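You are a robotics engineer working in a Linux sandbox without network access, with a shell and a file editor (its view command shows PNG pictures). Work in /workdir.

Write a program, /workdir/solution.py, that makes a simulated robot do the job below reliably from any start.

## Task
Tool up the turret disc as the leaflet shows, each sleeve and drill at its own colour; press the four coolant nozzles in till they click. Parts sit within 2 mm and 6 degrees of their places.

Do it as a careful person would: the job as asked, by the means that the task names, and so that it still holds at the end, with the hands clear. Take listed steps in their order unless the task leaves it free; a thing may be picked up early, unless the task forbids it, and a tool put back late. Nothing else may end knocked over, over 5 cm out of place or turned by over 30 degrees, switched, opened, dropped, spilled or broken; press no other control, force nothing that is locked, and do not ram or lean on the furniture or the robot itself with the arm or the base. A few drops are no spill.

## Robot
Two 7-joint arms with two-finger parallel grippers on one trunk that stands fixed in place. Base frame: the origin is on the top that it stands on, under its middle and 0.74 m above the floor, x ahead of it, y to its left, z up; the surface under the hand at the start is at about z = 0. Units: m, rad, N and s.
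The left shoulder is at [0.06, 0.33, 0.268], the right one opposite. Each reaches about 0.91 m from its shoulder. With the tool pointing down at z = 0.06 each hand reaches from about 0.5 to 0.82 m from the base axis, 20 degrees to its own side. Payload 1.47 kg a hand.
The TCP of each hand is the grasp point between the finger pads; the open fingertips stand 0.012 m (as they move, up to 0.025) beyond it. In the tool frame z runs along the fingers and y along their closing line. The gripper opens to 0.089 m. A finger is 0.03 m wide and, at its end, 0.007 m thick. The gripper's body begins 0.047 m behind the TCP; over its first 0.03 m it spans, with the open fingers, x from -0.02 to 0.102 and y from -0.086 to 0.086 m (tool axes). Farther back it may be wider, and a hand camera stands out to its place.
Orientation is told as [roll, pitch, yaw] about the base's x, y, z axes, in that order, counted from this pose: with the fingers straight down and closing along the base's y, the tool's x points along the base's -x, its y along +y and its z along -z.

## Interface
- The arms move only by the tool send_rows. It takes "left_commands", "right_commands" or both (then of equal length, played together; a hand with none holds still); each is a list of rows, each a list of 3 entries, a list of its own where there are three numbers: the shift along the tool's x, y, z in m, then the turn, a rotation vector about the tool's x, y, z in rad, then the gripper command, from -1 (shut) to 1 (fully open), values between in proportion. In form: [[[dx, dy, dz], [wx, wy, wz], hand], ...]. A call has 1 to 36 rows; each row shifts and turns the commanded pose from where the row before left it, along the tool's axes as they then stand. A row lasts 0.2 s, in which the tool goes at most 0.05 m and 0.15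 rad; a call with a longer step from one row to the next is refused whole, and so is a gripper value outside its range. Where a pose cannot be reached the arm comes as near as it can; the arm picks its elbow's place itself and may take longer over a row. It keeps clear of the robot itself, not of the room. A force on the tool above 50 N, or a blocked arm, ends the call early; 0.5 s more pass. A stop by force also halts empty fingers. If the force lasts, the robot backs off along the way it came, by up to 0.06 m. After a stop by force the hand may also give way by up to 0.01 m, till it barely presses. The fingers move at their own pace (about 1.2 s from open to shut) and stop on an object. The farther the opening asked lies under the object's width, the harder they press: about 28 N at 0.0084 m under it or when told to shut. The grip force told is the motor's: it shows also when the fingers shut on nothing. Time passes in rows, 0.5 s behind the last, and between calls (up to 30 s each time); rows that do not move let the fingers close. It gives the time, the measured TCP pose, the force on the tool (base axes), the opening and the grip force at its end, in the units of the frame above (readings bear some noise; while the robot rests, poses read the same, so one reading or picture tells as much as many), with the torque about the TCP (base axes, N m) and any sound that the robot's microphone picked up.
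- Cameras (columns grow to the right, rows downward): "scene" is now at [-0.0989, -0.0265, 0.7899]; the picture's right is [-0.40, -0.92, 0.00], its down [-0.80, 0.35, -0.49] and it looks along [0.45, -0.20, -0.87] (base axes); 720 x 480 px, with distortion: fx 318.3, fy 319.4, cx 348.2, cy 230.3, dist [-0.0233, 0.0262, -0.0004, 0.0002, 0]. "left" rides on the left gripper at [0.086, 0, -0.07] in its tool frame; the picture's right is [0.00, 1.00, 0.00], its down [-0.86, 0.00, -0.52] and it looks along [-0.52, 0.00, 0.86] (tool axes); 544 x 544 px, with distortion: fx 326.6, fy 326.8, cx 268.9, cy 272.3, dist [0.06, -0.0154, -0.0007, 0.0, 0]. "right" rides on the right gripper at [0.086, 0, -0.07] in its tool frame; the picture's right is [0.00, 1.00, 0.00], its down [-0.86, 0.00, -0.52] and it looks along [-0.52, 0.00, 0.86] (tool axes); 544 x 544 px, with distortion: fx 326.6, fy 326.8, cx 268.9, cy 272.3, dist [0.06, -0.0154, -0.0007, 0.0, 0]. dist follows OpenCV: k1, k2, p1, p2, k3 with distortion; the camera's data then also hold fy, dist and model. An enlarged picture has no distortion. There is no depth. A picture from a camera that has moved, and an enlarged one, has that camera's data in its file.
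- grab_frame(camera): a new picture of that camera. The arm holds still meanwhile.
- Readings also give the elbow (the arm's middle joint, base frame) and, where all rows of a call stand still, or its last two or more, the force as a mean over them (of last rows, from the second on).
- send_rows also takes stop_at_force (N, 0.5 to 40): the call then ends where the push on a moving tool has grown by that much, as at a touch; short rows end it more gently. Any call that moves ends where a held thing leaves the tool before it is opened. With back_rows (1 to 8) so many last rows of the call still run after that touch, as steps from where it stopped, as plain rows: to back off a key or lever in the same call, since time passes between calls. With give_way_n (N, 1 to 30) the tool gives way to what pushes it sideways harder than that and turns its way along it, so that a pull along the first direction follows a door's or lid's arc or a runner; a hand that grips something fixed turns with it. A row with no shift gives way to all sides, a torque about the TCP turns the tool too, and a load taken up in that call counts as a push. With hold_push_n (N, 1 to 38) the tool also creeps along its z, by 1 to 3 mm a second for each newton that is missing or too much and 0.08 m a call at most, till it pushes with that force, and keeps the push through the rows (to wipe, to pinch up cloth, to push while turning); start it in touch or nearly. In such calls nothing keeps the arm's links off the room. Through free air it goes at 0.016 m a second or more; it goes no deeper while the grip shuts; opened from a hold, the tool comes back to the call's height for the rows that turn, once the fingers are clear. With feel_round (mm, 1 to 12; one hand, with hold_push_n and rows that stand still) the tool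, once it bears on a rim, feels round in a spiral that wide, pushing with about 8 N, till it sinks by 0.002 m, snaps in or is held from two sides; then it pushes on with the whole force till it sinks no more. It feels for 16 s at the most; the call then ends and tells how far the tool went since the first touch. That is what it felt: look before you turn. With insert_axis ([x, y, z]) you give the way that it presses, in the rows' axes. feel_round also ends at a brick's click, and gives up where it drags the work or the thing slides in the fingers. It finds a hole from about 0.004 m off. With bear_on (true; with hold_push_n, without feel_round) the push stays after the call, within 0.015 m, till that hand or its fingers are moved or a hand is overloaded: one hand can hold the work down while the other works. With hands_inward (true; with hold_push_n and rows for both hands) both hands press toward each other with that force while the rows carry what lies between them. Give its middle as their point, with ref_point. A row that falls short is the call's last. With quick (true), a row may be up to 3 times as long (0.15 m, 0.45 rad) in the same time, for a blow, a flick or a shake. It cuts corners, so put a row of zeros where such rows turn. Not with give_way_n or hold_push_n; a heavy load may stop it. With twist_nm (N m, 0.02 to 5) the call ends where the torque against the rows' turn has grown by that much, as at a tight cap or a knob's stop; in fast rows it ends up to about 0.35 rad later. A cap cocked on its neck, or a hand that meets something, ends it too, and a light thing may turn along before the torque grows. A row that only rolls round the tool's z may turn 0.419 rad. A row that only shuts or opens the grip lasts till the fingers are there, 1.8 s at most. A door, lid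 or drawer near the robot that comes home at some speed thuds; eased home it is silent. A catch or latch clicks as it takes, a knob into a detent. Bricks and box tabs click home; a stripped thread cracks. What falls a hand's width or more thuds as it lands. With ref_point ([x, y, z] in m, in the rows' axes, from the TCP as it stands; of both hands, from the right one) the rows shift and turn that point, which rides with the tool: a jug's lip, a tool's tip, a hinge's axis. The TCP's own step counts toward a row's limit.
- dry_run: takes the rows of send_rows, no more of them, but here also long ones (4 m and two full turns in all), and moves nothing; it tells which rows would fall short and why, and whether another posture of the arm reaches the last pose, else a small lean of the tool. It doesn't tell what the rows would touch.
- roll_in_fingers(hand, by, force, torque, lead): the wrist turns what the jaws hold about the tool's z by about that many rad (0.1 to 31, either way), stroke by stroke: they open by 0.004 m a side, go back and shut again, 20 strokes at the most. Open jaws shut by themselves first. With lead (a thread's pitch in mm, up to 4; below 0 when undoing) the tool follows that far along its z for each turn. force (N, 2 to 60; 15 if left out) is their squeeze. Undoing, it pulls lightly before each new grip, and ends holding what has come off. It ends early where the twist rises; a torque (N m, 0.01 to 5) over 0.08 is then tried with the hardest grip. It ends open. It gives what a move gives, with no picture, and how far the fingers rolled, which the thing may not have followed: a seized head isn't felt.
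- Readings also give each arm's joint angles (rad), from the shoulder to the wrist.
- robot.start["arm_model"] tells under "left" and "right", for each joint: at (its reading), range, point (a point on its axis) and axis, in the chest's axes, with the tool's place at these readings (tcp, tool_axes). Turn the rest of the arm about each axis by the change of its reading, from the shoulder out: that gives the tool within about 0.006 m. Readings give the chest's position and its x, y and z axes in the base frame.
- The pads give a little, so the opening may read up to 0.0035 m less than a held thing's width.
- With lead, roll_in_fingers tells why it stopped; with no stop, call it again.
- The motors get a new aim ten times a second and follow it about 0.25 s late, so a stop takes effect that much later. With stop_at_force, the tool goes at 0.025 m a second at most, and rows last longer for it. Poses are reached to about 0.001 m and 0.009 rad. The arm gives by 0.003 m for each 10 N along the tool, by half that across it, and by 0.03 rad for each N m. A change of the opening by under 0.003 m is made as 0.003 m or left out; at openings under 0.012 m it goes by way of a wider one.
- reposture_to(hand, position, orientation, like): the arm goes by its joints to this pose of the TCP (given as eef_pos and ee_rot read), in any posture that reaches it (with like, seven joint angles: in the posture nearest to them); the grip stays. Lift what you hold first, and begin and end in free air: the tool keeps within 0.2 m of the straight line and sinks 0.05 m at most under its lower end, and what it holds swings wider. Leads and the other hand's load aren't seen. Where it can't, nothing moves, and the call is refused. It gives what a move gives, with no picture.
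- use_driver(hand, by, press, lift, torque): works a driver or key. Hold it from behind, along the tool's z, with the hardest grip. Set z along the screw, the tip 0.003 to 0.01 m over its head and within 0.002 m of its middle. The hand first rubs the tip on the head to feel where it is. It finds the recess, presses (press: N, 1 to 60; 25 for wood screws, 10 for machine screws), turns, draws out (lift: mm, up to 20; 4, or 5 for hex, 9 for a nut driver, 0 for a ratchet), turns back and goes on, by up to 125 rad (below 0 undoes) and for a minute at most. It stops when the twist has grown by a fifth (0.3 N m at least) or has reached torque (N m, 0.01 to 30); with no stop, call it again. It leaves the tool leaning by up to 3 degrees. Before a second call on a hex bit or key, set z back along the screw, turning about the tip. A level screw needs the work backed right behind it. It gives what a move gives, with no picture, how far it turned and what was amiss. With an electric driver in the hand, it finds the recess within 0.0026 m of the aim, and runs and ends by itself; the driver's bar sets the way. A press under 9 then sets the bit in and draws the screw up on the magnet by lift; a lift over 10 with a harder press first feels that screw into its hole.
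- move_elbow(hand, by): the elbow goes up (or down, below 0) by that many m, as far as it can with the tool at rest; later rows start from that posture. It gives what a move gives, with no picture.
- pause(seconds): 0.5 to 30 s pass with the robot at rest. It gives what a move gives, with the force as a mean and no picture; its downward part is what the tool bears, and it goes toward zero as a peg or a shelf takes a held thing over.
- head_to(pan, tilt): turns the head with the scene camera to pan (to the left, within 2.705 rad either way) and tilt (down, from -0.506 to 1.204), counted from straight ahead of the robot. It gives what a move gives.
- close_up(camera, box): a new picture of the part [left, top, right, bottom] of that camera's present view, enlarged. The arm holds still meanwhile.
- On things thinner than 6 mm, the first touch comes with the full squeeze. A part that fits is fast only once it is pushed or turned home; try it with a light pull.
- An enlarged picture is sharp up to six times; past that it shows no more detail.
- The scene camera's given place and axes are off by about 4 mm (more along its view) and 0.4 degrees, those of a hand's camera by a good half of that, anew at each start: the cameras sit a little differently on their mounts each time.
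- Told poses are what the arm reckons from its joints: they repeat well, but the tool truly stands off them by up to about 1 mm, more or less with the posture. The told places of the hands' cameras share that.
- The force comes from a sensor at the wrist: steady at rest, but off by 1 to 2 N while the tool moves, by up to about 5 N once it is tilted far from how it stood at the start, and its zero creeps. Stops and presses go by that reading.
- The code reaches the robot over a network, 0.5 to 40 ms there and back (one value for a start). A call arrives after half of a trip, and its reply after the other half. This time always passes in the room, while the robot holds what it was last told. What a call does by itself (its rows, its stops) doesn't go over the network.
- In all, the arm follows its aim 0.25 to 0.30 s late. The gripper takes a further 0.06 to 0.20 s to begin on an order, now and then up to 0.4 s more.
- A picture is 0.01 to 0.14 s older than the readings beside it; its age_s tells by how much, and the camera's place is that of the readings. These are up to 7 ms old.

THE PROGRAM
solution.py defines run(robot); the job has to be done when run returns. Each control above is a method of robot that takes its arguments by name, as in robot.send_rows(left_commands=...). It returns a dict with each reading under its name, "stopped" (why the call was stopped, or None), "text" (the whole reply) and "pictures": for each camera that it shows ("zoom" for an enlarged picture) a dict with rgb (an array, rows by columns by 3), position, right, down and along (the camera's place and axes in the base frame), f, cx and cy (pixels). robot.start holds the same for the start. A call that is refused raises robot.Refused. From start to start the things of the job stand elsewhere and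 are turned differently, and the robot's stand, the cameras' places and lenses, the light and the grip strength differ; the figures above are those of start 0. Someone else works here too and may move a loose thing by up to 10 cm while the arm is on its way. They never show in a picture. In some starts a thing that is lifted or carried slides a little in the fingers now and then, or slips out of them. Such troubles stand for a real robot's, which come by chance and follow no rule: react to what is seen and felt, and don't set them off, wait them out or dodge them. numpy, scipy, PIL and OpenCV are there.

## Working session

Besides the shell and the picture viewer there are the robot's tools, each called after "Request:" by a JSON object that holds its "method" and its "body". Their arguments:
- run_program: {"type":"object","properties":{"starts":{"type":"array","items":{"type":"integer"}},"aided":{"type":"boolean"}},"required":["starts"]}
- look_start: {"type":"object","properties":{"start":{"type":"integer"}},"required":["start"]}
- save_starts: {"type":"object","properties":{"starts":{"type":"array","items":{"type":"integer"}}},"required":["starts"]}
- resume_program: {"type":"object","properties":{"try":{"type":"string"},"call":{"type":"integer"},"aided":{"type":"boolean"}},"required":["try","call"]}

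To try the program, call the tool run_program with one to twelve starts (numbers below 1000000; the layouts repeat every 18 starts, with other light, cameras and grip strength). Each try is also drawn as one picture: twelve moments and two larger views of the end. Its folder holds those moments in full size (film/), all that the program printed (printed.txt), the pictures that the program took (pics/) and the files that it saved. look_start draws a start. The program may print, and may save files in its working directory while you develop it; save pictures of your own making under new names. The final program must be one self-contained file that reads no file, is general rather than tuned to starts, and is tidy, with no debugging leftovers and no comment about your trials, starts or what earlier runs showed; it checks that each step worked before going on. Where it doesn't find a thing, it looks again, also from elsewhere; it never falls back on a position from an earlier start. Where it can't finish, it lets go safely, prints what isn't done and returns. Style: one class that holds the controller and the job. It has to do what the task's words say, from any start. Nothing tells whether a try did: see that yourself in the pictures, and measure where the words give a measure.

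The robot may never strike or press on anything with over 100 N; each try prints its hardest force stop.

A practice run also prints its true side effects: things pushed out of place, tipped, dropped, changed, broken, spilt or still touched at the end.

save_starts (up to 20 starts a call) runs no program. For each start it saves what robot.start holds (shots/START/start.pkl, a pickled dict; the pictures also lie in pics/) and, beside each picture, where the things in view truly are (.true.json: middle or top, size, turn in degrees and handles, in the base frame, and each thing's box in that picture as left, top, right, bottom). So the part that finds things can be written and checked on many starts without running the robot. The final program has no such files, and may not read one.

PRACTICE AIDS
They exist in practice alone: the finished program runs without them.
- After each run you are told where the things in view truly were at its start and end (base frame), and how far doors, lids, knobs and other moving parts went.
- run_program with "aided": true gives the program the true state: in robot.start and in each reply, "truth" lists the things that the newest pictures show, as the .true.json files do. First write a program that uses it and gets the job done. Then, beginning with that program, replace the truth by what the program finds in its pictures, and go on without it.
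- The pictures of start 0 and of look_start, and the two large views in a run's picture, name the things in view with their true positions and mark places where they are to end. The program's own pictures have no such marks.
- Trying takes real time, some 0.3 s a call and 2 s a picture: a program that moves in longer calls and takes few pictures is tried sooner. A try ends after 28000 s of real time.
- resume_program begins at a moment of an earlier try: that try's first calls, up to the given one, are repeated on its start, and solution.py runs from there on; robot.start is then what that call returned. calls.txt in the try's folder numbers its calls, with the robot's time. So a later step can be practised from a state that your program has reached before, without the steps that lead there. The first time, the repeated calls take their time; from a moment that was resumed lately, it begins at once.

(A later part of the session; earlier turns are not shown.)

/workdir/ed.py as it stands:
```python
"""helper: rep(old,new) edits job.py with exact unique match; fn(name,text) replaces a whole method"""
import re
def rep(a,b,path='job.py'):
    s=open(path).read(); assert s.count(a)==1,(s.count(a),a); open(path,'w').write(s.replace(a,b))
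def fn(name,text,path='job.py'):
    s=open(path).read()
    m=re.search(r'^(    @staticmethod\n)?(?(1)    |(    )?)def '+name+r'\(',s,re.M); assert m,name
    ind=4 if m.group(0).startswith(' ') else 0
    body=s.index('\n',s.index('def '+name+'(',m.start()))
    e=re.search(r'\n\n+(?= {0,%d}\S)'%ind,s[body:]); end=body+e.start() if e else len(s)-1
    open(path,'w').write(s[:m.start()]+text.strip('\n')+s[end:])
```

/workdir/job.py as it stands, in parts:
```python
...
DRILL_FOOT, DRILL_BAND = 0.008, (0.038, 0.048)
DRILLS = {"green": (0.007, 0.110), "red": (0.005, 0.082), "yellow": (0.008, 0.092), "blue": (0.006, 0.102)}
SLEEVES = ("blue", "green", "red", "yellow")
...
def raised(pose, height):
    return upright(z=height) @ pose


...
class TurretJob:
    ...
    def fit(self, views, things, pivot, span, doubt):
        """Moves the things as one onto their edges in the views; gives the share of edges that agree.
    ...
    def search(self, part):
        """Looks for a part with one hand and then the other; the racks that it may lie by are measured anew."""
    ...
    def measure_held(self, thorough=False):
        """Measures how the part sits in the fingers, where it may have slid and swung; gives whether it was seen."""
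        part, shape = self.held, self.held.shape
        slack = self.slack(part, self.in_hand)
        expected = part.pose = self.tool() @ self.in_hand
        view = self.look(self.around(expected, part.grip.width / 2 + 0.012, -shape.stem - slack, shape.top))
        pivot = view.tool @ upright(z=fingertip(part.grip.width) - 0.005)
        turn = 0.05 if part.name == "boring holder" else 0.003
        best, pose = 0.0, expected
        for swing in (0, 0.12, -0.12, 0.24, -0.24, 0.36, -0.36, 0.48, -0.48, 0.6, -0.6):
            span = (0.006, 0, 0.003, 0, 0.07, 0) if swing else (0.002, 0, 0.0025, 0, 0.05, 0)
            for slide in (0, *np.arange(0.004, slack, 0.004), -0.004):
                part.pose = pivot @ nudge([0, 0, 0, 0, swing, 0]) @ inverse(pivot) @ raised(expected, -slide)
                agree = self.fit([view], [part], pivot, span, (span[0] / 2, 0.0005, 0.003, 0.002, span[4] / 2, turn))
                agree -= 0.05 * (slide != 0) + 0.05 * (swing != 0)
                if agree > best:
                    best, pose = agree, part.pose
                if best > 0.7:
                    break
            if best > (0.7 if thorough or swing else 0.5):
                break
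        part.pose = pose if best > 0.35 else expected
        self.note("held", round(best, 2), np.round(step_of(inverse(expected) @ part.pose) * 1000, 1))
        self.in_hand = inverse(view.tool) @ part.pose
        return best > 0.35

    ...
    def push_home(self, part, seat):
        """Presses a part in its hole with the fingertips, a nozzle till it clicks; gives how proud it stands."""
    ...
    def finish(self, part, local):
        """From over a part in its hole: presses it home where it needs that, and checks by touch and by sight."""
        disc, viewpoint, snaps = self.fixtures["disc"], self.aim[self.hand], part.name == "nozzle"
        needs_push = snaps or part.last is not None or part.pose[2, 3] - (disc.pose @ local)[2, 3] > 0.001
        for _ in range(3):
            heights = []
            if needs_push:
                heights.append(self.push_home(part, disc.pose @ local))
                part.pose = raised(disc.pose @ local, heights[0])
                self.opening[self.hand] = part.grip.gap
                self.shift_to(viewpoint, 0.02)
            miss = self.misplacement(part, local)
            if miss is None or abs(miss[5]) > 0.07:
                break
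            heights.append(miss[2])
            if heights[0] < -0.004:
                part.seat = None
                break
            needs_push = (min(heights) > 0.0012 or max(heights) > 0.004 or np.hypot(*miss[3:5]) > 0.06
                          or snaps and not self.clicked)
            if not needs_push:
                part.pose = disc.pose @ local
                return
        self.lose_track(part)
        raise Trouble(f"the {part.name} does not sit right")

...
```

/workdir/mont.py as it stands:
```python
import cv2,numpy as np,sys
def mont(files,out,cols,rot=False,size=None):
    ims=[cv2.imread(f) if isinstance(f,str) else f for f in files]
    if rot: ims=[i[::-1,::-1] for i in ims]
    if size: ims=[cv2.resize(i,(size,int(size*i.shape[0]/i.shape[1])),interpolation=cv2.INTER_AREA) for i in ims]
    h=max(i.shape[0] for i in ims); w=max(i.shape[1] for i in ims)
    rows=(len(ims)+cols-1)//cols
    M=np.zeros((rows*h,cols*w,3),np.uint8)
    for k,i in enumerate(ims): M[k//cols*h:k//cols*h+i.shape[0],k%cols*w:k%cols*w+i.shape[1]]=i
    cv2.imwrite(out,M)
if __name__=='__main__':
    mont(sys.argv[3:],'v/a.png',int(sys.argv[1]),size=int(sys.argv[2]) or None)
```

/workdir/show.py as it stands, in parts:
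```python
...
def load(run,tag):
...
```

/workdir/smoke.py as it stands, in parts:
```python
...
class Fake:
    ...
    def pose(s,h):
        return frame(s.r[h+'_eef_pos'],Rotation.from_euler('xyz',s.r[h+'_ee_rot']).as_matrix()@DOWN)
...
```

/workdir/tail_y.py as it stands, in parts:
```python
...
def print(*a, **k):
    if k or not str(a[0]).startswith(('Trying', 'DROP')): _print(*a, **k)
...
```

View /workdir/v/a.png

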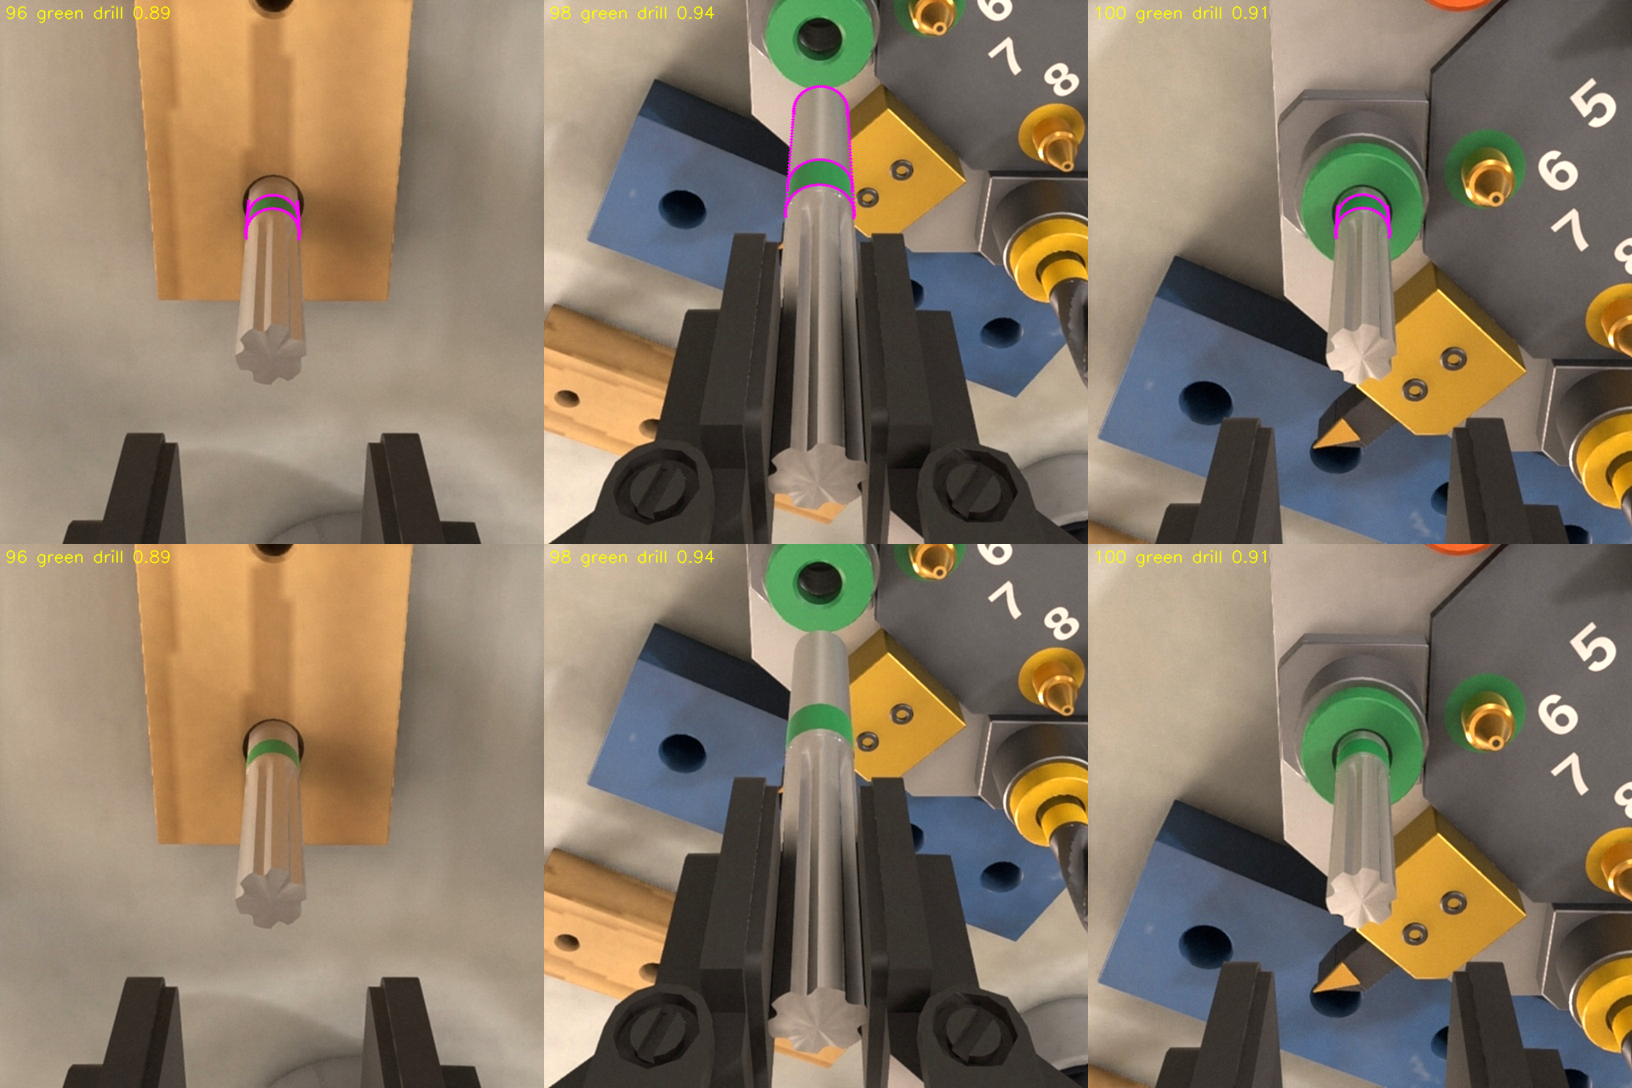

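```bash
cd /workdir && cat > t_held.py <<'E'
from show import *
import re
np.set_printoptions(suppress=True,precision=1,linewidth=200)
for r in (0.007,0.0071,0.00715):
    job.DRILLS['green']=(r,0.110); out=[]
    for d in sorted(glob.glob('runs/040*')):
        v=[m[1] for l in open(d+'/log.txt') if (m:=re.match(r'.* v(\d+)\] fit green drill',l))]
        o=[]
        for n in (v[1],v[-1]):
            j,view,things,st=load(d,n+('_0' if n==v[1] else '')); j.verbose=False; p=things[0].pose
            a=j.fit([view],things,st['pivot'],st['span'],st['doubt']); o+=[a*10,*(things[0].pose-p)[:3,3]*1000]
        out.append(o)
    print(r,np.median(out,0))
for n in (56,59,62,65):
    for span in (0,0.06,0.12):
        j,view,things,st=load('runs/040_start50',f'{n}_0'); print(n,span,end=' ')
        j.fit([view],things,st['pivot'],(*st['span'][:5],span),st['doubt'])
E
python3 t_held.py; python3 show.py 040_start50 56 57 59 62 63 65
```

```text
0.007 [ 9.3  0.2 -0.   1.9  8.8  0.3 -0.   1.7]
0.0071 [ 9.4 -0.2  0.1  0.7  9.1  0.2  0.   1.2]
0.00715 [ 9.4 -0.5  0.2 -0.   9.1  0.1  0.1  0.8]
56 0 fit boring holder 320 0.76 [  0.1   0.2   2.7   0.3 -21.6 -29.5]
56 0.06 fit boring holder 318 0.83 [ -0.3   0.1   3.    0.8 -28.  -68.2]
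56 0.12 fit boring holder 318 0.83 [ -0.3   0.1   3.    0.8 -28.  -68.2]
59 0 fit boring holder 319 0.76 [ 0.1 -0.1 -0.   0.5 14.9  6. ]
59 0.06 fit boring holder 319 0.81 [ -0.2  -0.1   0.1   1.9  11.4 -63.7]
59 0.12 fit boring holder 319 0.82 [ -0.2  -0.1   0.1   1.9  11.4 -63.7]
62 0 fit boring holder 319 0.73 [ -0.3  -0.1   0.5   0.8  11.4 -19. ]
62 0.06 fit boring holder 314 0.83 [  -0.4   -0.     0.6    1.8    9.7 -101. ]
62 0.12 fit boring holder 315 0.83 [  -0.4   -0.     0.6    1.8    9.7 -101.3]
65 0 fit boring holder 317 0.77 [ -0.2  -0.1   0.5  -2.8  10.6 -49.2]
65 0.06 fit boring holder 317 0.88 [  -0.2   -0.1    0.5   -2.7   10.2 -105.9]
65 0.12 fit boring holder 317 0.88 [  -0.2   -0.1    0.5   -2.6   10.4 -105.9]
```

View /workdir/v/a.png

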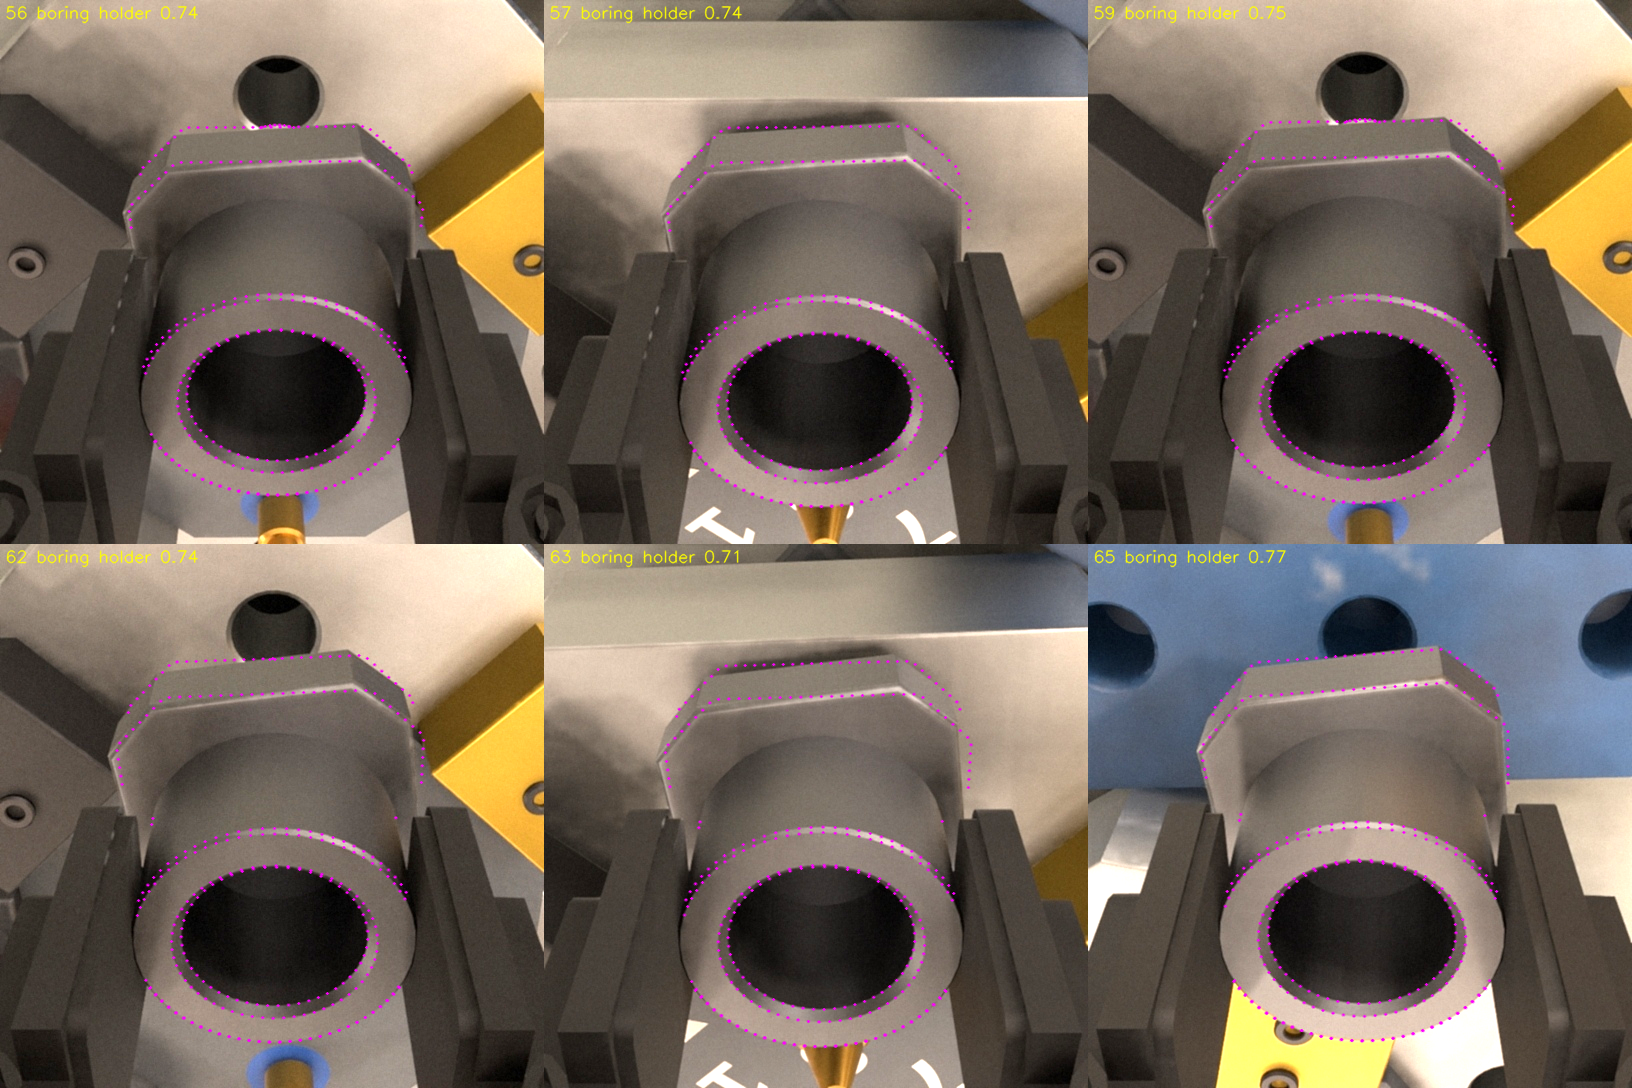

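```bash
cd /workdir && cat > /tmp/e.py <<'E'
from ed import *
rep('''        turn = 0.05 if part.name == "boring holder" else 0.003
''','''        turn = 0.15 if part.name == "boring holder" else 0.003
''')
rep('''            span = (0.006, 0, 0.003, 0, 0.07, 0) if swing else (0.002, 0, 0.0025, 0, 0.05, 0)
''','''            span = (0.006, 0, 0.003, 0, 0.07, turn) if swing else (0.002, 0, 0.0025, 0, 0.05, turn)
''')
rep('"green": (0.007, 0.110)','"green": (0.0071, 0.110)')
rep('''                heights.append(self.push_home(part, disc.pose @ local))
''','''                heights.append(self.push_home(part, raised(disc.pose, -disc.pose[2, 3]) @ local))
''')
rep('''            needs_push = (min(heights) > 0.0012 or max(heights) > 0.004 or np.hypot(*miss[3:5]) > 0.06
''','''            needs_push = (min(heights) > 0.0015 or max(heights) > 0.005 or np.hypot(*miss[3:5]) > 0.08
''')
E
PYTHONPATH=. python3 /tmp/e.py; W=600 python3 story.py 039 | cut -c1-620
```

```text
## runs/039_start30
  >gold holder@c244 >R0 DROP s found(v49,up-0.1) >R3 found(v57,up-0.0) >R3 found(v65,up0.0) >L2 DROP found(v83,up-1.0) >L2 T:not_where s*3 found(v100,up-1.0) >L2 found(v108,up-0.0) >R0 ok
  >boring holder@c574 >R0 DROP found(v131,up0.04) >R2 found(v136,up0.0) >R1 found(v149,up1.0) >R0 ok
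  >red sleeve@c753 >R0 DROP found(v176,up0.72) >R1 >R0 ok
  >yellow sleeve@c846 >R0 DROP found(v202,up0.69) >R1 >R0 ok
  >green sleeve@c959 >R0 DROP s*3 found(v241,up0.22) >R1 >R0 ok
## runs/039_start31
  >nozzle@c88 >R0 DROP s*59 LOST
  >nozzle@c639 >R0 DROP s*3 found(v213,up0.04) >R2 found(v218,up0.0) >R1 T:get_hold found(v223,up0.02) >R2 found(v228,up-0.0) >R1 >R0 ok
  >gold holder@c879 >R0 DROP s*3 found(v261,up-1.0) >R3 found(v269,up-1.0) >R2 found(v274,up0.0) >R0 ok
  >black holder@c1040 >R0 DROP s*2 found(v294,up0.38) T:no_untried_grasp_of_the_black_holder_has_r LOST
  >boring holder@c1098 >R0 DROP s*2 found(v310,up0.37) >R2 found(v315,up0.0) >R1 found(v328,up1.0) >R0 T:go_in >R1 found(v348,up1.0) >R0 ok*3 T:sit_right found(v362,up1.0) >R0 ok*2
  >boring holder@c1421 >R0 DROP s*54 LOST
  >red sleeve@c1844 >R0 DROP s*18 found(v542,up0.21) >R1 >R0 ok
  >blue sleeve@c2073 >R0 DROP >R0 ok
  >red drill@c2128 >R0 DROP s*2 found(v596,up0.01) T:no_untried_grasp_of_the_red_drill_has_room >R0 ok
  >blue drill@c2206 >R0 ok*2 LOST
## runs/039_start32
  >nozzle@c54 >R0 DROP s*52 LOST
  >nozzle@c632 >R0 DROP found(v178,up1.0) >R0 ok
  >gold holder@c729 >R0 DROP s found(v200,up1.0) >R0 ok
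  >silver holder@c813 >R0 DROP found(v219,up-0.0) >R3 found(v224,up-0.01) >R2 T:not_where s*3 found(v246,up-0.0) >R3 found(v251,up0.0) >R2 found(v259,up-0.0) >R0 ok
  >black holder@c1013 >R0 DROP found(v274,up-1.0) >R3 found(v279,up-1.0) >R2 T:ended_early*13 LOST
  >boring holder@c1495 >R0 DROP found(v295,up0.19) >R2 found(v300,up-0.0) >R1 T:go_in >R1 T:go_in >R1 T:go_in >R1 T:go_in >R1 T:go_in >R1 T:go_in >R1 T:go_in >R1 T:go_in >R1 T:go_in >R1 T:go_in >R1 T:go_in >R1 T:go_in >R1 T:go_in >R1 T:go_in LOST
  >boring holder@c2393 >R1 DROP found(v564,up0.0) >R2 found(v572,up0.0) >R1 found(v585,up1.0) >R0 ok
  >boring holder@c2522 >R0 DROP found(v597,up1.0) >R0 ok
  >blue sleeve@c2603 >R0 DROP found(v613,up1.0) >R0 ok
## runs/039_start33
  >gold holder@c237 >R0 DROP found(v45,up1.0) >R0 ok
  >boring holder@c337 >R0 DROP found(v68,up0.44) >R1 found(v81,up1.0) >R0 ok
  >boring holder@c473 >R0 DROP found(v101,up0.58) >R1 found(v115,up1.0) >R0 DROP found(v126,up1.0) >R0 ok
  >green sleeve@c660 >R0 DROP found(v153,up0.68) >R1 >R0 ok
  >blue drill@c830 >R0 DROP found(v184,up-0.01) T:no_untried_grasp_of_the_blue_drill_has_roo >R2 found(v189,up0.0) >R1 >R0 ok
  >green drill@c952 >R0 DROP s*20 found(v298,up0.89) >R1 T:get_hold s*22 found(v379,up0.91) >R1 T:not_where s*26 found(v484,up0.92) >R1 T:not_where s*21 >R1 T:get_hold s*25 >R1 T:not_where s*25 found(v745,up0.89) >R1 T:get_hold s*20 >R1 T:get_hold s*19 found(v893,up0.91) >R1 T:not_where s*25 found(v987,up0.92) >R1 T:get_hold s*24 >R0 ok T:sit_right s*3 found(v1097,up0.92) >R1 T:not_where s*4 >R0 ok T:sit_right found(v1129,up1.0) >R0 T:get_hold >R0 ok T:sit_right s*34 found(v1269,up1.0) >R0 ok T:sit_right LOST
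## runs/039_start34
  >boring holder@c294 >R0 DROP found(v58,up0.0) >R1 T:get_hold found(v69,up0.0) >L1 found(v95,up1.0) >R0 ok
  >boring holder@c485 >R0 DROP found(v107,up0.01) >R2 found(v115,up0.0) >R1 found(v131,up1.0) >R0 ok
  >boring holder@c634 >R0 DROP found(v143,up1.0) >R0 ok
  >boring holder@c690 >R0 DROP found(v155,up0.0) >R1 found(v172,up1.0) >R0 ok
  >yellow sleeve@c814 >R0 DROP found(v191,up0.69) >R1 >R0 ok
  >blue sleeve@c907 >R0 DROP s*7 found(v231,up0.21) >R2 found(v236,up0.21) >R1 >R0 ok
## runs/039_start35
  >nozzle@c48 >R0 DROP s found(v26,up0.01) T:no_untried_grasp_of_the_nozzle_has_room >R1 T:get_hold found(v37,up-0.0) >R2 found(v42,up-0.0) >R1 T:not_where found(v47,up-0.0) >R1 >R0 ok
  >nozzle@c268 >R0 DROP found(v74,up0.01) >R2 found(v79,up-0.0) >R1 >R0 ok
  >black holder@c500 >R0 DROP s*3 found(v121,up-1.0) >R3 found(v129,up-1.0) >R2 found(v135,up-0.0) T:no_untried_grasp_of_the_black_holder_has_r >L1 T:too_far LOST
  >boring holder@c681 >R0 DROP found(v160,up-0.05) >R1 found(v173,up-0.0) >R1 T:go_in >R1 T:go_in >R1 T:go_in >R1 T:go_in >R1 T:go_in >R1 T:go_in >R1 T:go_in >R1 T:go_in >R1 T:go_in >R1 T:go_in >R1 T:go_in >R1 T:go_in >R1 T:go_in >R1 T:go_in LOST
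  T:no_untried_grasp_of_the_boring_holder_has_ >R1 found(v311,up1.0) >R1 found(v322,up1.0) >R1 found(v333,up1.0) >R1 found(v344,up1.0) >R1 found(v355,up1.0) >R1 found(v366,up1.0) >R1 found(v377,up1.0) >R1 found(v388,up1.0) >R1 found(v399,up1.0) >R1 found(v410,up1.0) >R1 found(v421,up1.0) >R1 found(v432,up1.0) >R1 found(v442,up1.0) >R1 found(v453,up1.0) >R1 LOST
  >green drill@c2487 >R0 DROP found(v484,up0.96) >R1 >R0 ok
## runs/039_start36
  >nozzle@c105 >R0 DROP found(v34,up0.02) >R2 found(v39,up-0.01) >R1 >R0 ok
  >nozzle@c225 >R0 DROP found(v59,up1.0) >R1 >R0 ok
  >nozzle@c320 >R0 DROP s*34 found(v178,up0.03) >R1 >R0 ok
  >silver holder@c762 >R0 DROP s*2 found(v213,up-1.0) >R3 found(v218,up-1.0) >R2 found(v226,up-1.0) >R2 found(v231,up-0.0) >R0 ok
  >boring holder@c1017 >R0 DROP s*61 LOST
  >red drill@c1554 >R0 DROP found(v413,up0.01) >L1 >R0 ok
## runs/039_start37
  >nozzle@c120 >R0 DROP found(v38,up1.0) >R0 ok
  >nozzle@c217 >R0 DROP s*34 LOST
  >boring holder@c608 >R0 DROP found(v166,up0.49) >R1 DROP found(v174,up0.69) >R1 found(v184,up1.0) >R0 DROP s*48 found(v298,up0.0) >L1 found(v308,up1.0) >R0 ok
  >boring holder@c1186 >R0 ok*3 T:sit_right found(v325,up1.0) >R0 ok*3 T:sit_right found(v335,up1.0) >R0 ok*3 T:sit_right found(v345,up1.0) >R0 ok*3 T:sit_right found(v355,up1.0) >R0 ok*3 T:sit_right found(v365,up1.0) >R0 ok*3 T:sit_right found(v375,up1.0) >R0 ok*3 T:sit_right found(v385,up1.0) >R0 ok*3 T:sit_right found(v395,up1.0) >R0 ok*3 T:sit_right found(v405,up1.0) >R0 ok*3 T:sit_right found(v415,up1.0) >R0 ok*3 T:sit_right found(v425,up1.0) >R0 ok*3 T:sit_right found(v435,up1.0) >R0 ok*3 T:sit_right found(v445,up1.0) >R0 ok*3 T:sit_right found(v455,up1.0) >R0 ok*3 T:sit_right found(v465,u
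  >boring holder@c2254 >R0 DROP found(v486,up0.01) >R1 found(v496,up1.0) >R0 ok
  >red sleeve@c2345 >R0 DROP found(v508,up0.92) >R1 >R0 ok
  >blue sleeve@c2428 >R0 DROP found(v528,up0.22) T:no_untried_grasp_of_the_blue_sleeve_has_ro >R0 ok LOST
## runs/039_start38
  >stopper@c192 >R0 DROP found(v41,up0.32) >R1 >R0 ok
  >gold holder@c303 >R0 DROP s*10 found(v89,up-0.01) >R3 found(v94,up-0.01) >R2 found(v99,up-0.0) >R1 found(v109,up1.0) >R0 ok
  >yellow sleeve@c644 >R0 DROP found(v149,up1.0) >R0 ok
  >green sleeve@c716 >R0 DROP >R0 ok
  >red drill@c763 >R0 DROP s*3 found(v193,up0.9) >R1 T:not_where s*39 found(v352,up0.89) >R1 T:not_where s*4 found(v382,up0.92) >R1 T:get_hold s*3 >R1 T:get_hold s*9 found(v445,up-0.02) >R2 T:get_hold found(v450,up-0.01) >R2 s*5 found(v476,up-0.0) >R1 >R0 ok
  >green drill@c1784 >R0 DROP s >R0 ok
## runs/039_start39
  >boring holder@c354 >R0 DROP s*5 found(v87,up-0.0) >R2 found(v92,up0.0) >R1 found(v106,up1.0) >R0 ok
  >red sleeve@c520 >R0 DROP s*49 LOST
```

```bash
cd /workdir && cat > cut.py <<'E'
import sys,re
d,lo,hi=sys.argv[1],int(sys.argv[2]),int(sys.argv[3]); skip=sys.argv[4] if len(sys.argv)>4 else 'press|\] fit'
for l in open(f'runs/{d}/log.txt'):
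    m=re.match(r'\[(\d+)s c(\d+) v(\d+)\] (.*)',l)
    if m and lo<=int(m[2])<=hi and not re.search(skip,l): print(f'c{m[2]} v{m[3]}',re.sub(r' +',' ',m[4])[:150])
E
python3 cut.py 039_start37 1186 1290; echo; python3 cut.py 039_start32 1560 1660
```

```text
c1186 v312 ===== boring holder right to disc [ 1.16 0.37 0.08 0.95 -0. 0. ] [ 0.86 0.28 0.11 2.28 -0. -0. ] 0 0.039 0.0
c1191 v313 down None [-0.1 0.7 0. ] [ 0.03 -0.37 -0.19 -2. 2.01 -0.93]
c1192 v313 shut 0.0387 [0.4 1.6 0.1] [ 0.11 -0.32 -0.19 -2. 2.01 -0.93]
c1197 v315 held 0.86 [ 0.1 0.3 0.3 0.8 -0.8 17.6]
c1199 v315 lower stopped in row 16 (r [-0.6 0.7 -3. ] [-0.59 -0.12 -0.31 3.21 1.22 1.57]
c1199 v315 proud 0.3
c1202 v316 sits 0.81 [ -0.3 -0.1 1.2 3.4 1.9 -17. ]
c1205 v316 lower stopped in row 6 (ri [0. 0.6 0.1] [-0.21 -0.94 -1.29 0. -2. 2.05]
c1214 v316 pushed False [-0.38 0.86 -1.39 2. 0. 1.05]
c1217 v317 sits 0.82 [ -0.2 0. 1.4 2.5 1.3 -15.4]
c1220 v317 lower stopped in row 5 (ri [-0.2 0.8 1.3] [ 0.02 -0.58 -1.29 2. -2. 1.14]
c1225 v317 pushed False [ 0.24 0.81 -1.49 2. -2. -2.86]
c1228 v318 sits 0.81 [ -0.2 0. 1.5 3.2 0.5 -13.2]
c1228 v318 TROUBLE the boring holder does not sit right
c1232 v319 respot gold carrier [-0.008 -0.004 -0. 0. -0. -0. ]
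c1240 v323 spotted boring holder [ 0.24 -0.121 0.11 ] 0.3 0.79 [ 0.24 -0.12 0.07 -0.001 0.013 3.126]
c1246 v325 confirmed 0.31 0.82 [ 0.24 -0.12 0.07 -0.003 -0.016 3.119] 1.0
c1247 v325 ===== boring holder right to disc [ 0.86 0.28 0.11 5.4 -0. 0.01] [ 0.86 0.28 0.11 5.42 -0. -0. ] 0 0.039 0.0
c1252 v325 lower stopped in row 6 (ri [-0.3 0.8 0.1] [-0.45 0.36 -1.34 1. 2. -1.09]
c1260 v325 pushed False [ 0.4 -2.06 -1.44 2. 2. -3.09]
c1263 v326 sits 0.86 [ -0.1 0.1 1.3 3. 1.5 -16.6]
c1266 v326 lower stopped in row 5 (ri [-0.3 0.7 0.2] [-0.16 0.29 -1.6 0. 2. -2.78]
c1273 v326 pushed False [ 0.2 -1.52 -1.5 0. 0. -4.78]
c1276 v327 sits 0.87 [ -0.1 0.1 1.4 2.1 2.6 -16.5]
c1279 v327 lower stopped in row 6 (ri [-0.1 0.6 0.2] [-0.29 0.06 -1.79 -2. -2. -4.77]
c1288 v327 pushed False [ 0.17 -1.65 -1.69 -2.02 -7. -4.78]

c1560 v301 down None [-0.5 -0.4 1.9] [ 0.22 0.57 0.15 -1.03 -4.32 0.73]
c1561 v301 shut 0.0389 [-0.5 -0.6 2. ] [ 0.41 0.57 0.09 -1.03 -4.32 0.73]
c1568 v303 respot gold carrier [-0.008 0.003 0.001 -0. 0. -0.105]
c1573 v306 held 0.78 [ 0.1 0.3 -0.5 5.6 4.5 -2.7]
c1575 v306 lower stopped in row 3 (ri [-0.7 -0.5 -2.2] [ 41.22 1.22 -14.46 1.72 -1.62 -0.91]
c1594 v306 lower stopped in row 2 (ri [-1.3 0. -1.9] [10.45 0.75 -5.57 1.72 -1.62 -0.91]
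c1600 v307 held 0.22 [ 0. 0. -0. 0. 0. 0.]
c1600 v307 proud 11.2
c1605 v309 respot gold carrier [-0.014 -0.003 0.001 -0. -0. -0.105]
c1610 v312 held 0.18 [-0. 0. 0. -0. -0. 0.]
c1612 v312 lower stopped in row 11 (r [-1.3 -0.4 -1.7] [ 9.86 -0.29 -4.83 -0.96 1.3 4.02]
c1619 v313 held 0.24 [-0. 0. 0. -0. 0. 0.]
c1619 v313 proud 10.1
c1624 v315 respot gold carrier [-0.014 0.003 0.001 0. 0. -0.105]
c1629 v318 held 0.23 [-0. 0. 0. 0. 0. -0.]
c1631 v318 lower stopped in row 12 (r [-0.8 -0.2 -1.8] [ 9.34 -0.28 -3.78 -1.95 -1.66 1.31]
c1637 v319 held 0.26 [-0. 0. 0. 0. 0. 0.]
c1637 v319 proud 9.4
c1638 v319 TROUBLE the boring holder does not go in
c1640 v319 ===== boring holder right to gold carrier [0.82 0.41 0.21 1.53 1.25 0.01] [0.82 0.41 0.08 1.52 1.25 0.01] 1 0.039 0.0
c1646 v321 respot gold carrier [-0.014 -0.003 0.001 -0. 0. -0.105]
c1651 v324 held 0.23 [-0. 0. 0. -0. 0. -0.]
c1653 v324 lower stopped in row 13 (r [-1. 0. -1.7] [ 9.22 -0.34 -3.26 1.95 -1.58 -2.66]/workdir/cut.py:2: SyntaxWarning: invalid escape sequence '\]'
  d,lo,hi=sys.argv[1],int(sys.argv[2]),int(sys.argv[3]); skip=sys.argv[4] if len(sys.argv)>4 else 'press|\] fit'
/workdir/cut.py:2: SyntaxWarning: invalid escape sequence '\]'
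  d,lo,hi=sys.argv[1],int(sys.argv[2]),int(sys.argv[3]); skip=sys.argv[4] if len(sys.argv)>4 else 'press|\] fit'
```

```bash
cd /workdir && sed -i "s/'press|\\\\] fit'/r'press|\\\\] fit'/" cut.py; python3 st_push.py 039; python3 cut.py 039_start32 1080 1200 | head -30; awk '$1>=1105 && $1<=1175' runs/039_start32/replies.txt | grep -v dry_run | cut -c1-420 | head -12; python3 cut.py 039_start35 640 690
```

```text
nozzle 37 abs -0.8 0.2 1.1 rel -0.59 -0.03 1.09 sight -1.9 0.5 3.2
holder 7 abs -2.4 -1.7 -1.5 rel -2.14 -1.88 -1.31 sight -1.6 -1.1 -0.6
boring holder 64 abs -0.6 0.0 3.3 rel -0.66 6.05 15.53 sight -0.9 6.05 15.4
sleeve 12 abs -0.6 -0.1 0.3 rel -0.57 0.07500000000000001 0.53 sight -0.6 0.3 0.8
red drill 7 abs -0.8 -0.3 0.1 rel -0.48 0.34 1.31 sight 0.9 1.6 2.0
green drill 11 abs -8.7 -0.2 0.4 rel -7.42 -0.28 0.88 sight -3.3 1.3 3.0
blue drill 2 abs -0.8 -0.6000000000000001 -0.4 rel 0.13 0.16999999999999998 0.21 sight 0.4 0.6000000000000001 0.8
yellow drill 1 abs 0.1 0.1 0.1 rel 0.4 0.4 0.4 sight 1.4 1.4 1.4
stopper 1 abs -0.1 -0.1 -0.1 rel 0.1 0.1 0.1 sight 0.4 0.4 0.4
c1084 v280 lower stopped in row 17 (r [-0.1 -0.8 -2.4] [-0.47 -0.4 -0.99 1.09 -2.52 0.88]
c1115 v280 TROUBLE a move ended early (out of reach)
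c1145 v280 TROUBLE a move ended early (out of reach)
c1175 v280 TROUBLE a move ended early (out of reach)
1115 send_rows right {'right_commands': 9} 2930.5 [0.274, 0.2407, 0.1638] [0.0, -0.319, 0.005] F [0.1, -0.6, 1.7] w 0.0883 0.0 j [0.766, 0.571, 0.693, 1.614, -0.752, 1.122, -1.424] None ['right hand out of reach, approached as far as the arm can: row 3 (row 3: the arm would meet the other arm; short by 0.02 m and 0.0 rad)']
1116 send_rows right {'right_commands': 8} 2931.3 [0.274, 0.2408, 0.1634] [0.0, -0.318, 0.003] F [0.1, -0.6, 1.4] w 0.0883 0.1 j [0.766, 0.572, 0.693, 1.613, -0.752, 1.124, -1.424] None ['right hand out of reach, approached as far as the arm can: row 1 (row 1: the arm would meet the other arm; short by 0.009 m and 0.0 rad)']
1145 send_rows right {'right_commands': 7} 2932.8 [0.2739, 0.2408, 0.1633] [0.0, -0.318, 0.005] F [0.0, -0.7, 1.4] w 0.0883 0.1 j [0.766, 0.572, 0.693, 1.613, -0.752, 1.124, -1.424] None ['right hand out of reach, approached as far as the arm can: row 1 (row 1: the arm would meet the other arm; short by 0.02 m and 0.0 rad)']
1146 send_rows right {'right_commands': 8} 2933.6 [0.2739, 0.2408, 0.1633] [0.0, -0.318, 0.005] F [0.1, -0.6, 1.3] w 0.0883 0.1 j [0.766, 0.572, 0.693, 1.613, -0.752, 1.124, -1.424] None ['right hand out of reach, approached as far as the arm can: row 1 (row 1: the arm would meet the other arm; short by 0.009 m and 0.0 rad)']
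1175 send_rows right {'right_commands': 7} 2935.0 [0.2739, 0.2408, 0.1633] [0.0, -0.318, 0.003] F [0.0, -0.7, 1.4] w 0.0883 0.0 j [0.766, 0.572, 0.693, 1.613, -0.752, 1.124, -1.424] None ['right hand out of reach, approached as far as the arm can: row 1 (row 1: the arm would meet the other arm; short by 0.02 m and 0.0 rad)']
c643 v145 ===== black holder left to orange carrier [-0.06 0.34 0.07 0.59 1.26 0. ] [-1.23 0.73 0.07 5.81 -0.31 0. ] 1 0.016 0.0018
c648 v146 down None [ 0.3 0.4 -1.4] [ 0.74 0.17 -0.34 1.6 -1.92 2.13]
c649 v146 shut 0.016 [ 1. -0.1 -1.3] [ 0.73 0.03 -0.38 -0.4 -1.92 2.13]
c655 v148 held 0.77 [ 16.5 0.3 -25.6 -1.2 -613.6 -0.6]
c655 v148 TROUBLE the black holder has moved too far in the fingers
c656 v148 LOST neither hand can move the black holder
c664 v148 ===== boring holder right to disc [0.58 0.5 0.08 0.93 0. 0. ] [ 0.2 0.23 0.11 3.73 -0. -0. ] 0 0.039 0.0
c669 v149 down None [-0.7 -0.6 0. ] [ 0.12 -0.3 0.05 1.99 0.01 2.15]
c670 v149 shut 0.0388 [-0.6 -0.3 0.2] [ 0.22 -0.21 0.05 1.99 0.01 2.15]
c675 v151 held 0.87 [ 0.5 0. 0.2 -1.6 -1.8 -1.2]
c677 v151 lower stopped in row 16 (r [-0.9 -0.5 -2.9] [-0.05 -0.42 0.11 -0.41 -1.76 -0.05]
c677 v151 proud -0.1
c680 v152 sits 0.88 [-0. -0.3 0. 1. 0.4 -3.4]
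c681 v152 ===== boring holder right to disc [ 0.76 0.41 0.08 3.89 -0. -0. ] [0.66 0.29 0.11 4.84 0. 0. ] 0 0.039 0.0
c686 v153 down None [-0.7 -0.1 -0.5] [ 0.35 0.27 -0.09 2.01 4. -3.37]
c687 v153 shut 0.0388 [-0.6 0. -0.3] [ 0.34 0.17 0.01 2.01 4. -3.37]
```

```bash
cd /workdir && ls runs/039_start38/search_19*.jpg runs/039_start33/search_29*.jpg; python3 cut.py 039_start38 763 860; python3 - <<'E'
import cv2,numpy as np
a=cv2.imread('runs/039_start38/search_193.jpg'); b=cv2.imread('runs/039_start33/search_298.jpg')
cv2.imwrite('v/a.png',cv2.resize(np.vstack([a,b]),None,fx=0.8,fy=0.8,interpolation=cv2.INTER_AREA))
E
```

```text
runs/039_start33/search_298.jpg
runs/039_start38/search_193.jpg
runs/039_start38/search_198.jpg
c763 v167 ===== red drill right to disc [ 0.89 0.61 0.08 4.87 -0. 0. ] [ 0.2 0.23 0.16 4.77 0. -0. ] 0 0.01 0.0
c768 v168 down None [-0.3 -0.3 0.3] [ 0.3 -0.4 -0.4 3. 0. 0.45]
c769 v168 shut 0.01 [-0.1 0.2 0.6] [ 0.35 -0.31 -0.4 2. 0. 0.45]
c772 v168 DROP red drill tool [ 0.3959 -0.1594 0.2332] home [0.44351335 0.1386002 0.00764266] stopped in row 11 (right hand): the held thing left the tool; the 
c772 v168 TROUBLE the red drill slipped out of the fingers
c778 v170 spotted red drill [ 0.397 -0.159 0.11 ] 0.2 0.66 [ 0.377 -0.226 0.068 -0.406 -0.423 -1.186]
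c784 v172 confirmed 0.02 0.39 [ 0.372 -0.217 0.044 -0.352 -0.389 -1.208] 0.88
c787 v173 respot block [0.01 0.002 0. 0. 0. 0. ]
c795 v177 spotted red drill [0.444 0.139 0.05 ] 0.18 0.76 [ 0.429 0.149 -0.001 0.549 -0.314 2.813]
c801 v179 confirmed -0.0 0.0 [ 0.443 0.138 0.031 -0.31 -2.774 -0.004] -0.94
c805 v180 respot gold carrier [-0.014 -0.004 0.001 -0. 0. 0. ]
c813 v184 spotted red drill [ 0.312 -0.159 0.11 ] 0.2 0.79 [ 0.365 -0.192 0.041 0.173 -0.197 2.471]
c819 v186 confirmed -0.0 0.0 [ 0.361 -0.197 0.064 -0.99 -2.291 -0.018] -0.8
c823 v187 respot orange carrier [ 0.016 0.002 -0. -0. 0. 0. ]
c831 v191 spotted red drill [ 0.397 -0.244 0.11 ] 0.25 0.64 [ 0.377 -0.219 0.076 -0.206 0.723 -2.943]
c837 v193 confirmed 0.21 0.61 [ 0.376 -0.219 0.076 -0.538 0.386 -2.864] 0.9
c838 v193 ===== red drill right to block [ 0.27 0.36 0.14 5.02 0.4 -0.22] [ 0.88 0.61 0.08 5.4 -0. -0. ] 1 0.01 0.0
c841 v194 TROUBLE the red drill is not where it was
c848 v196 spotted red drill [ 0.376 -0.219 0.11 ] 0.16 0.75 [ 0.372 -0.209 0.04 0.302 0.083 0.248]
c854 v198 confirmed 0.09 0.74 [ 0.369 -0.215 0.031 0.125 0.132 0.295] 0.98
c857 v199 respot block [ 0.01 0.002 0.001 -0. -0. 0. ]
```

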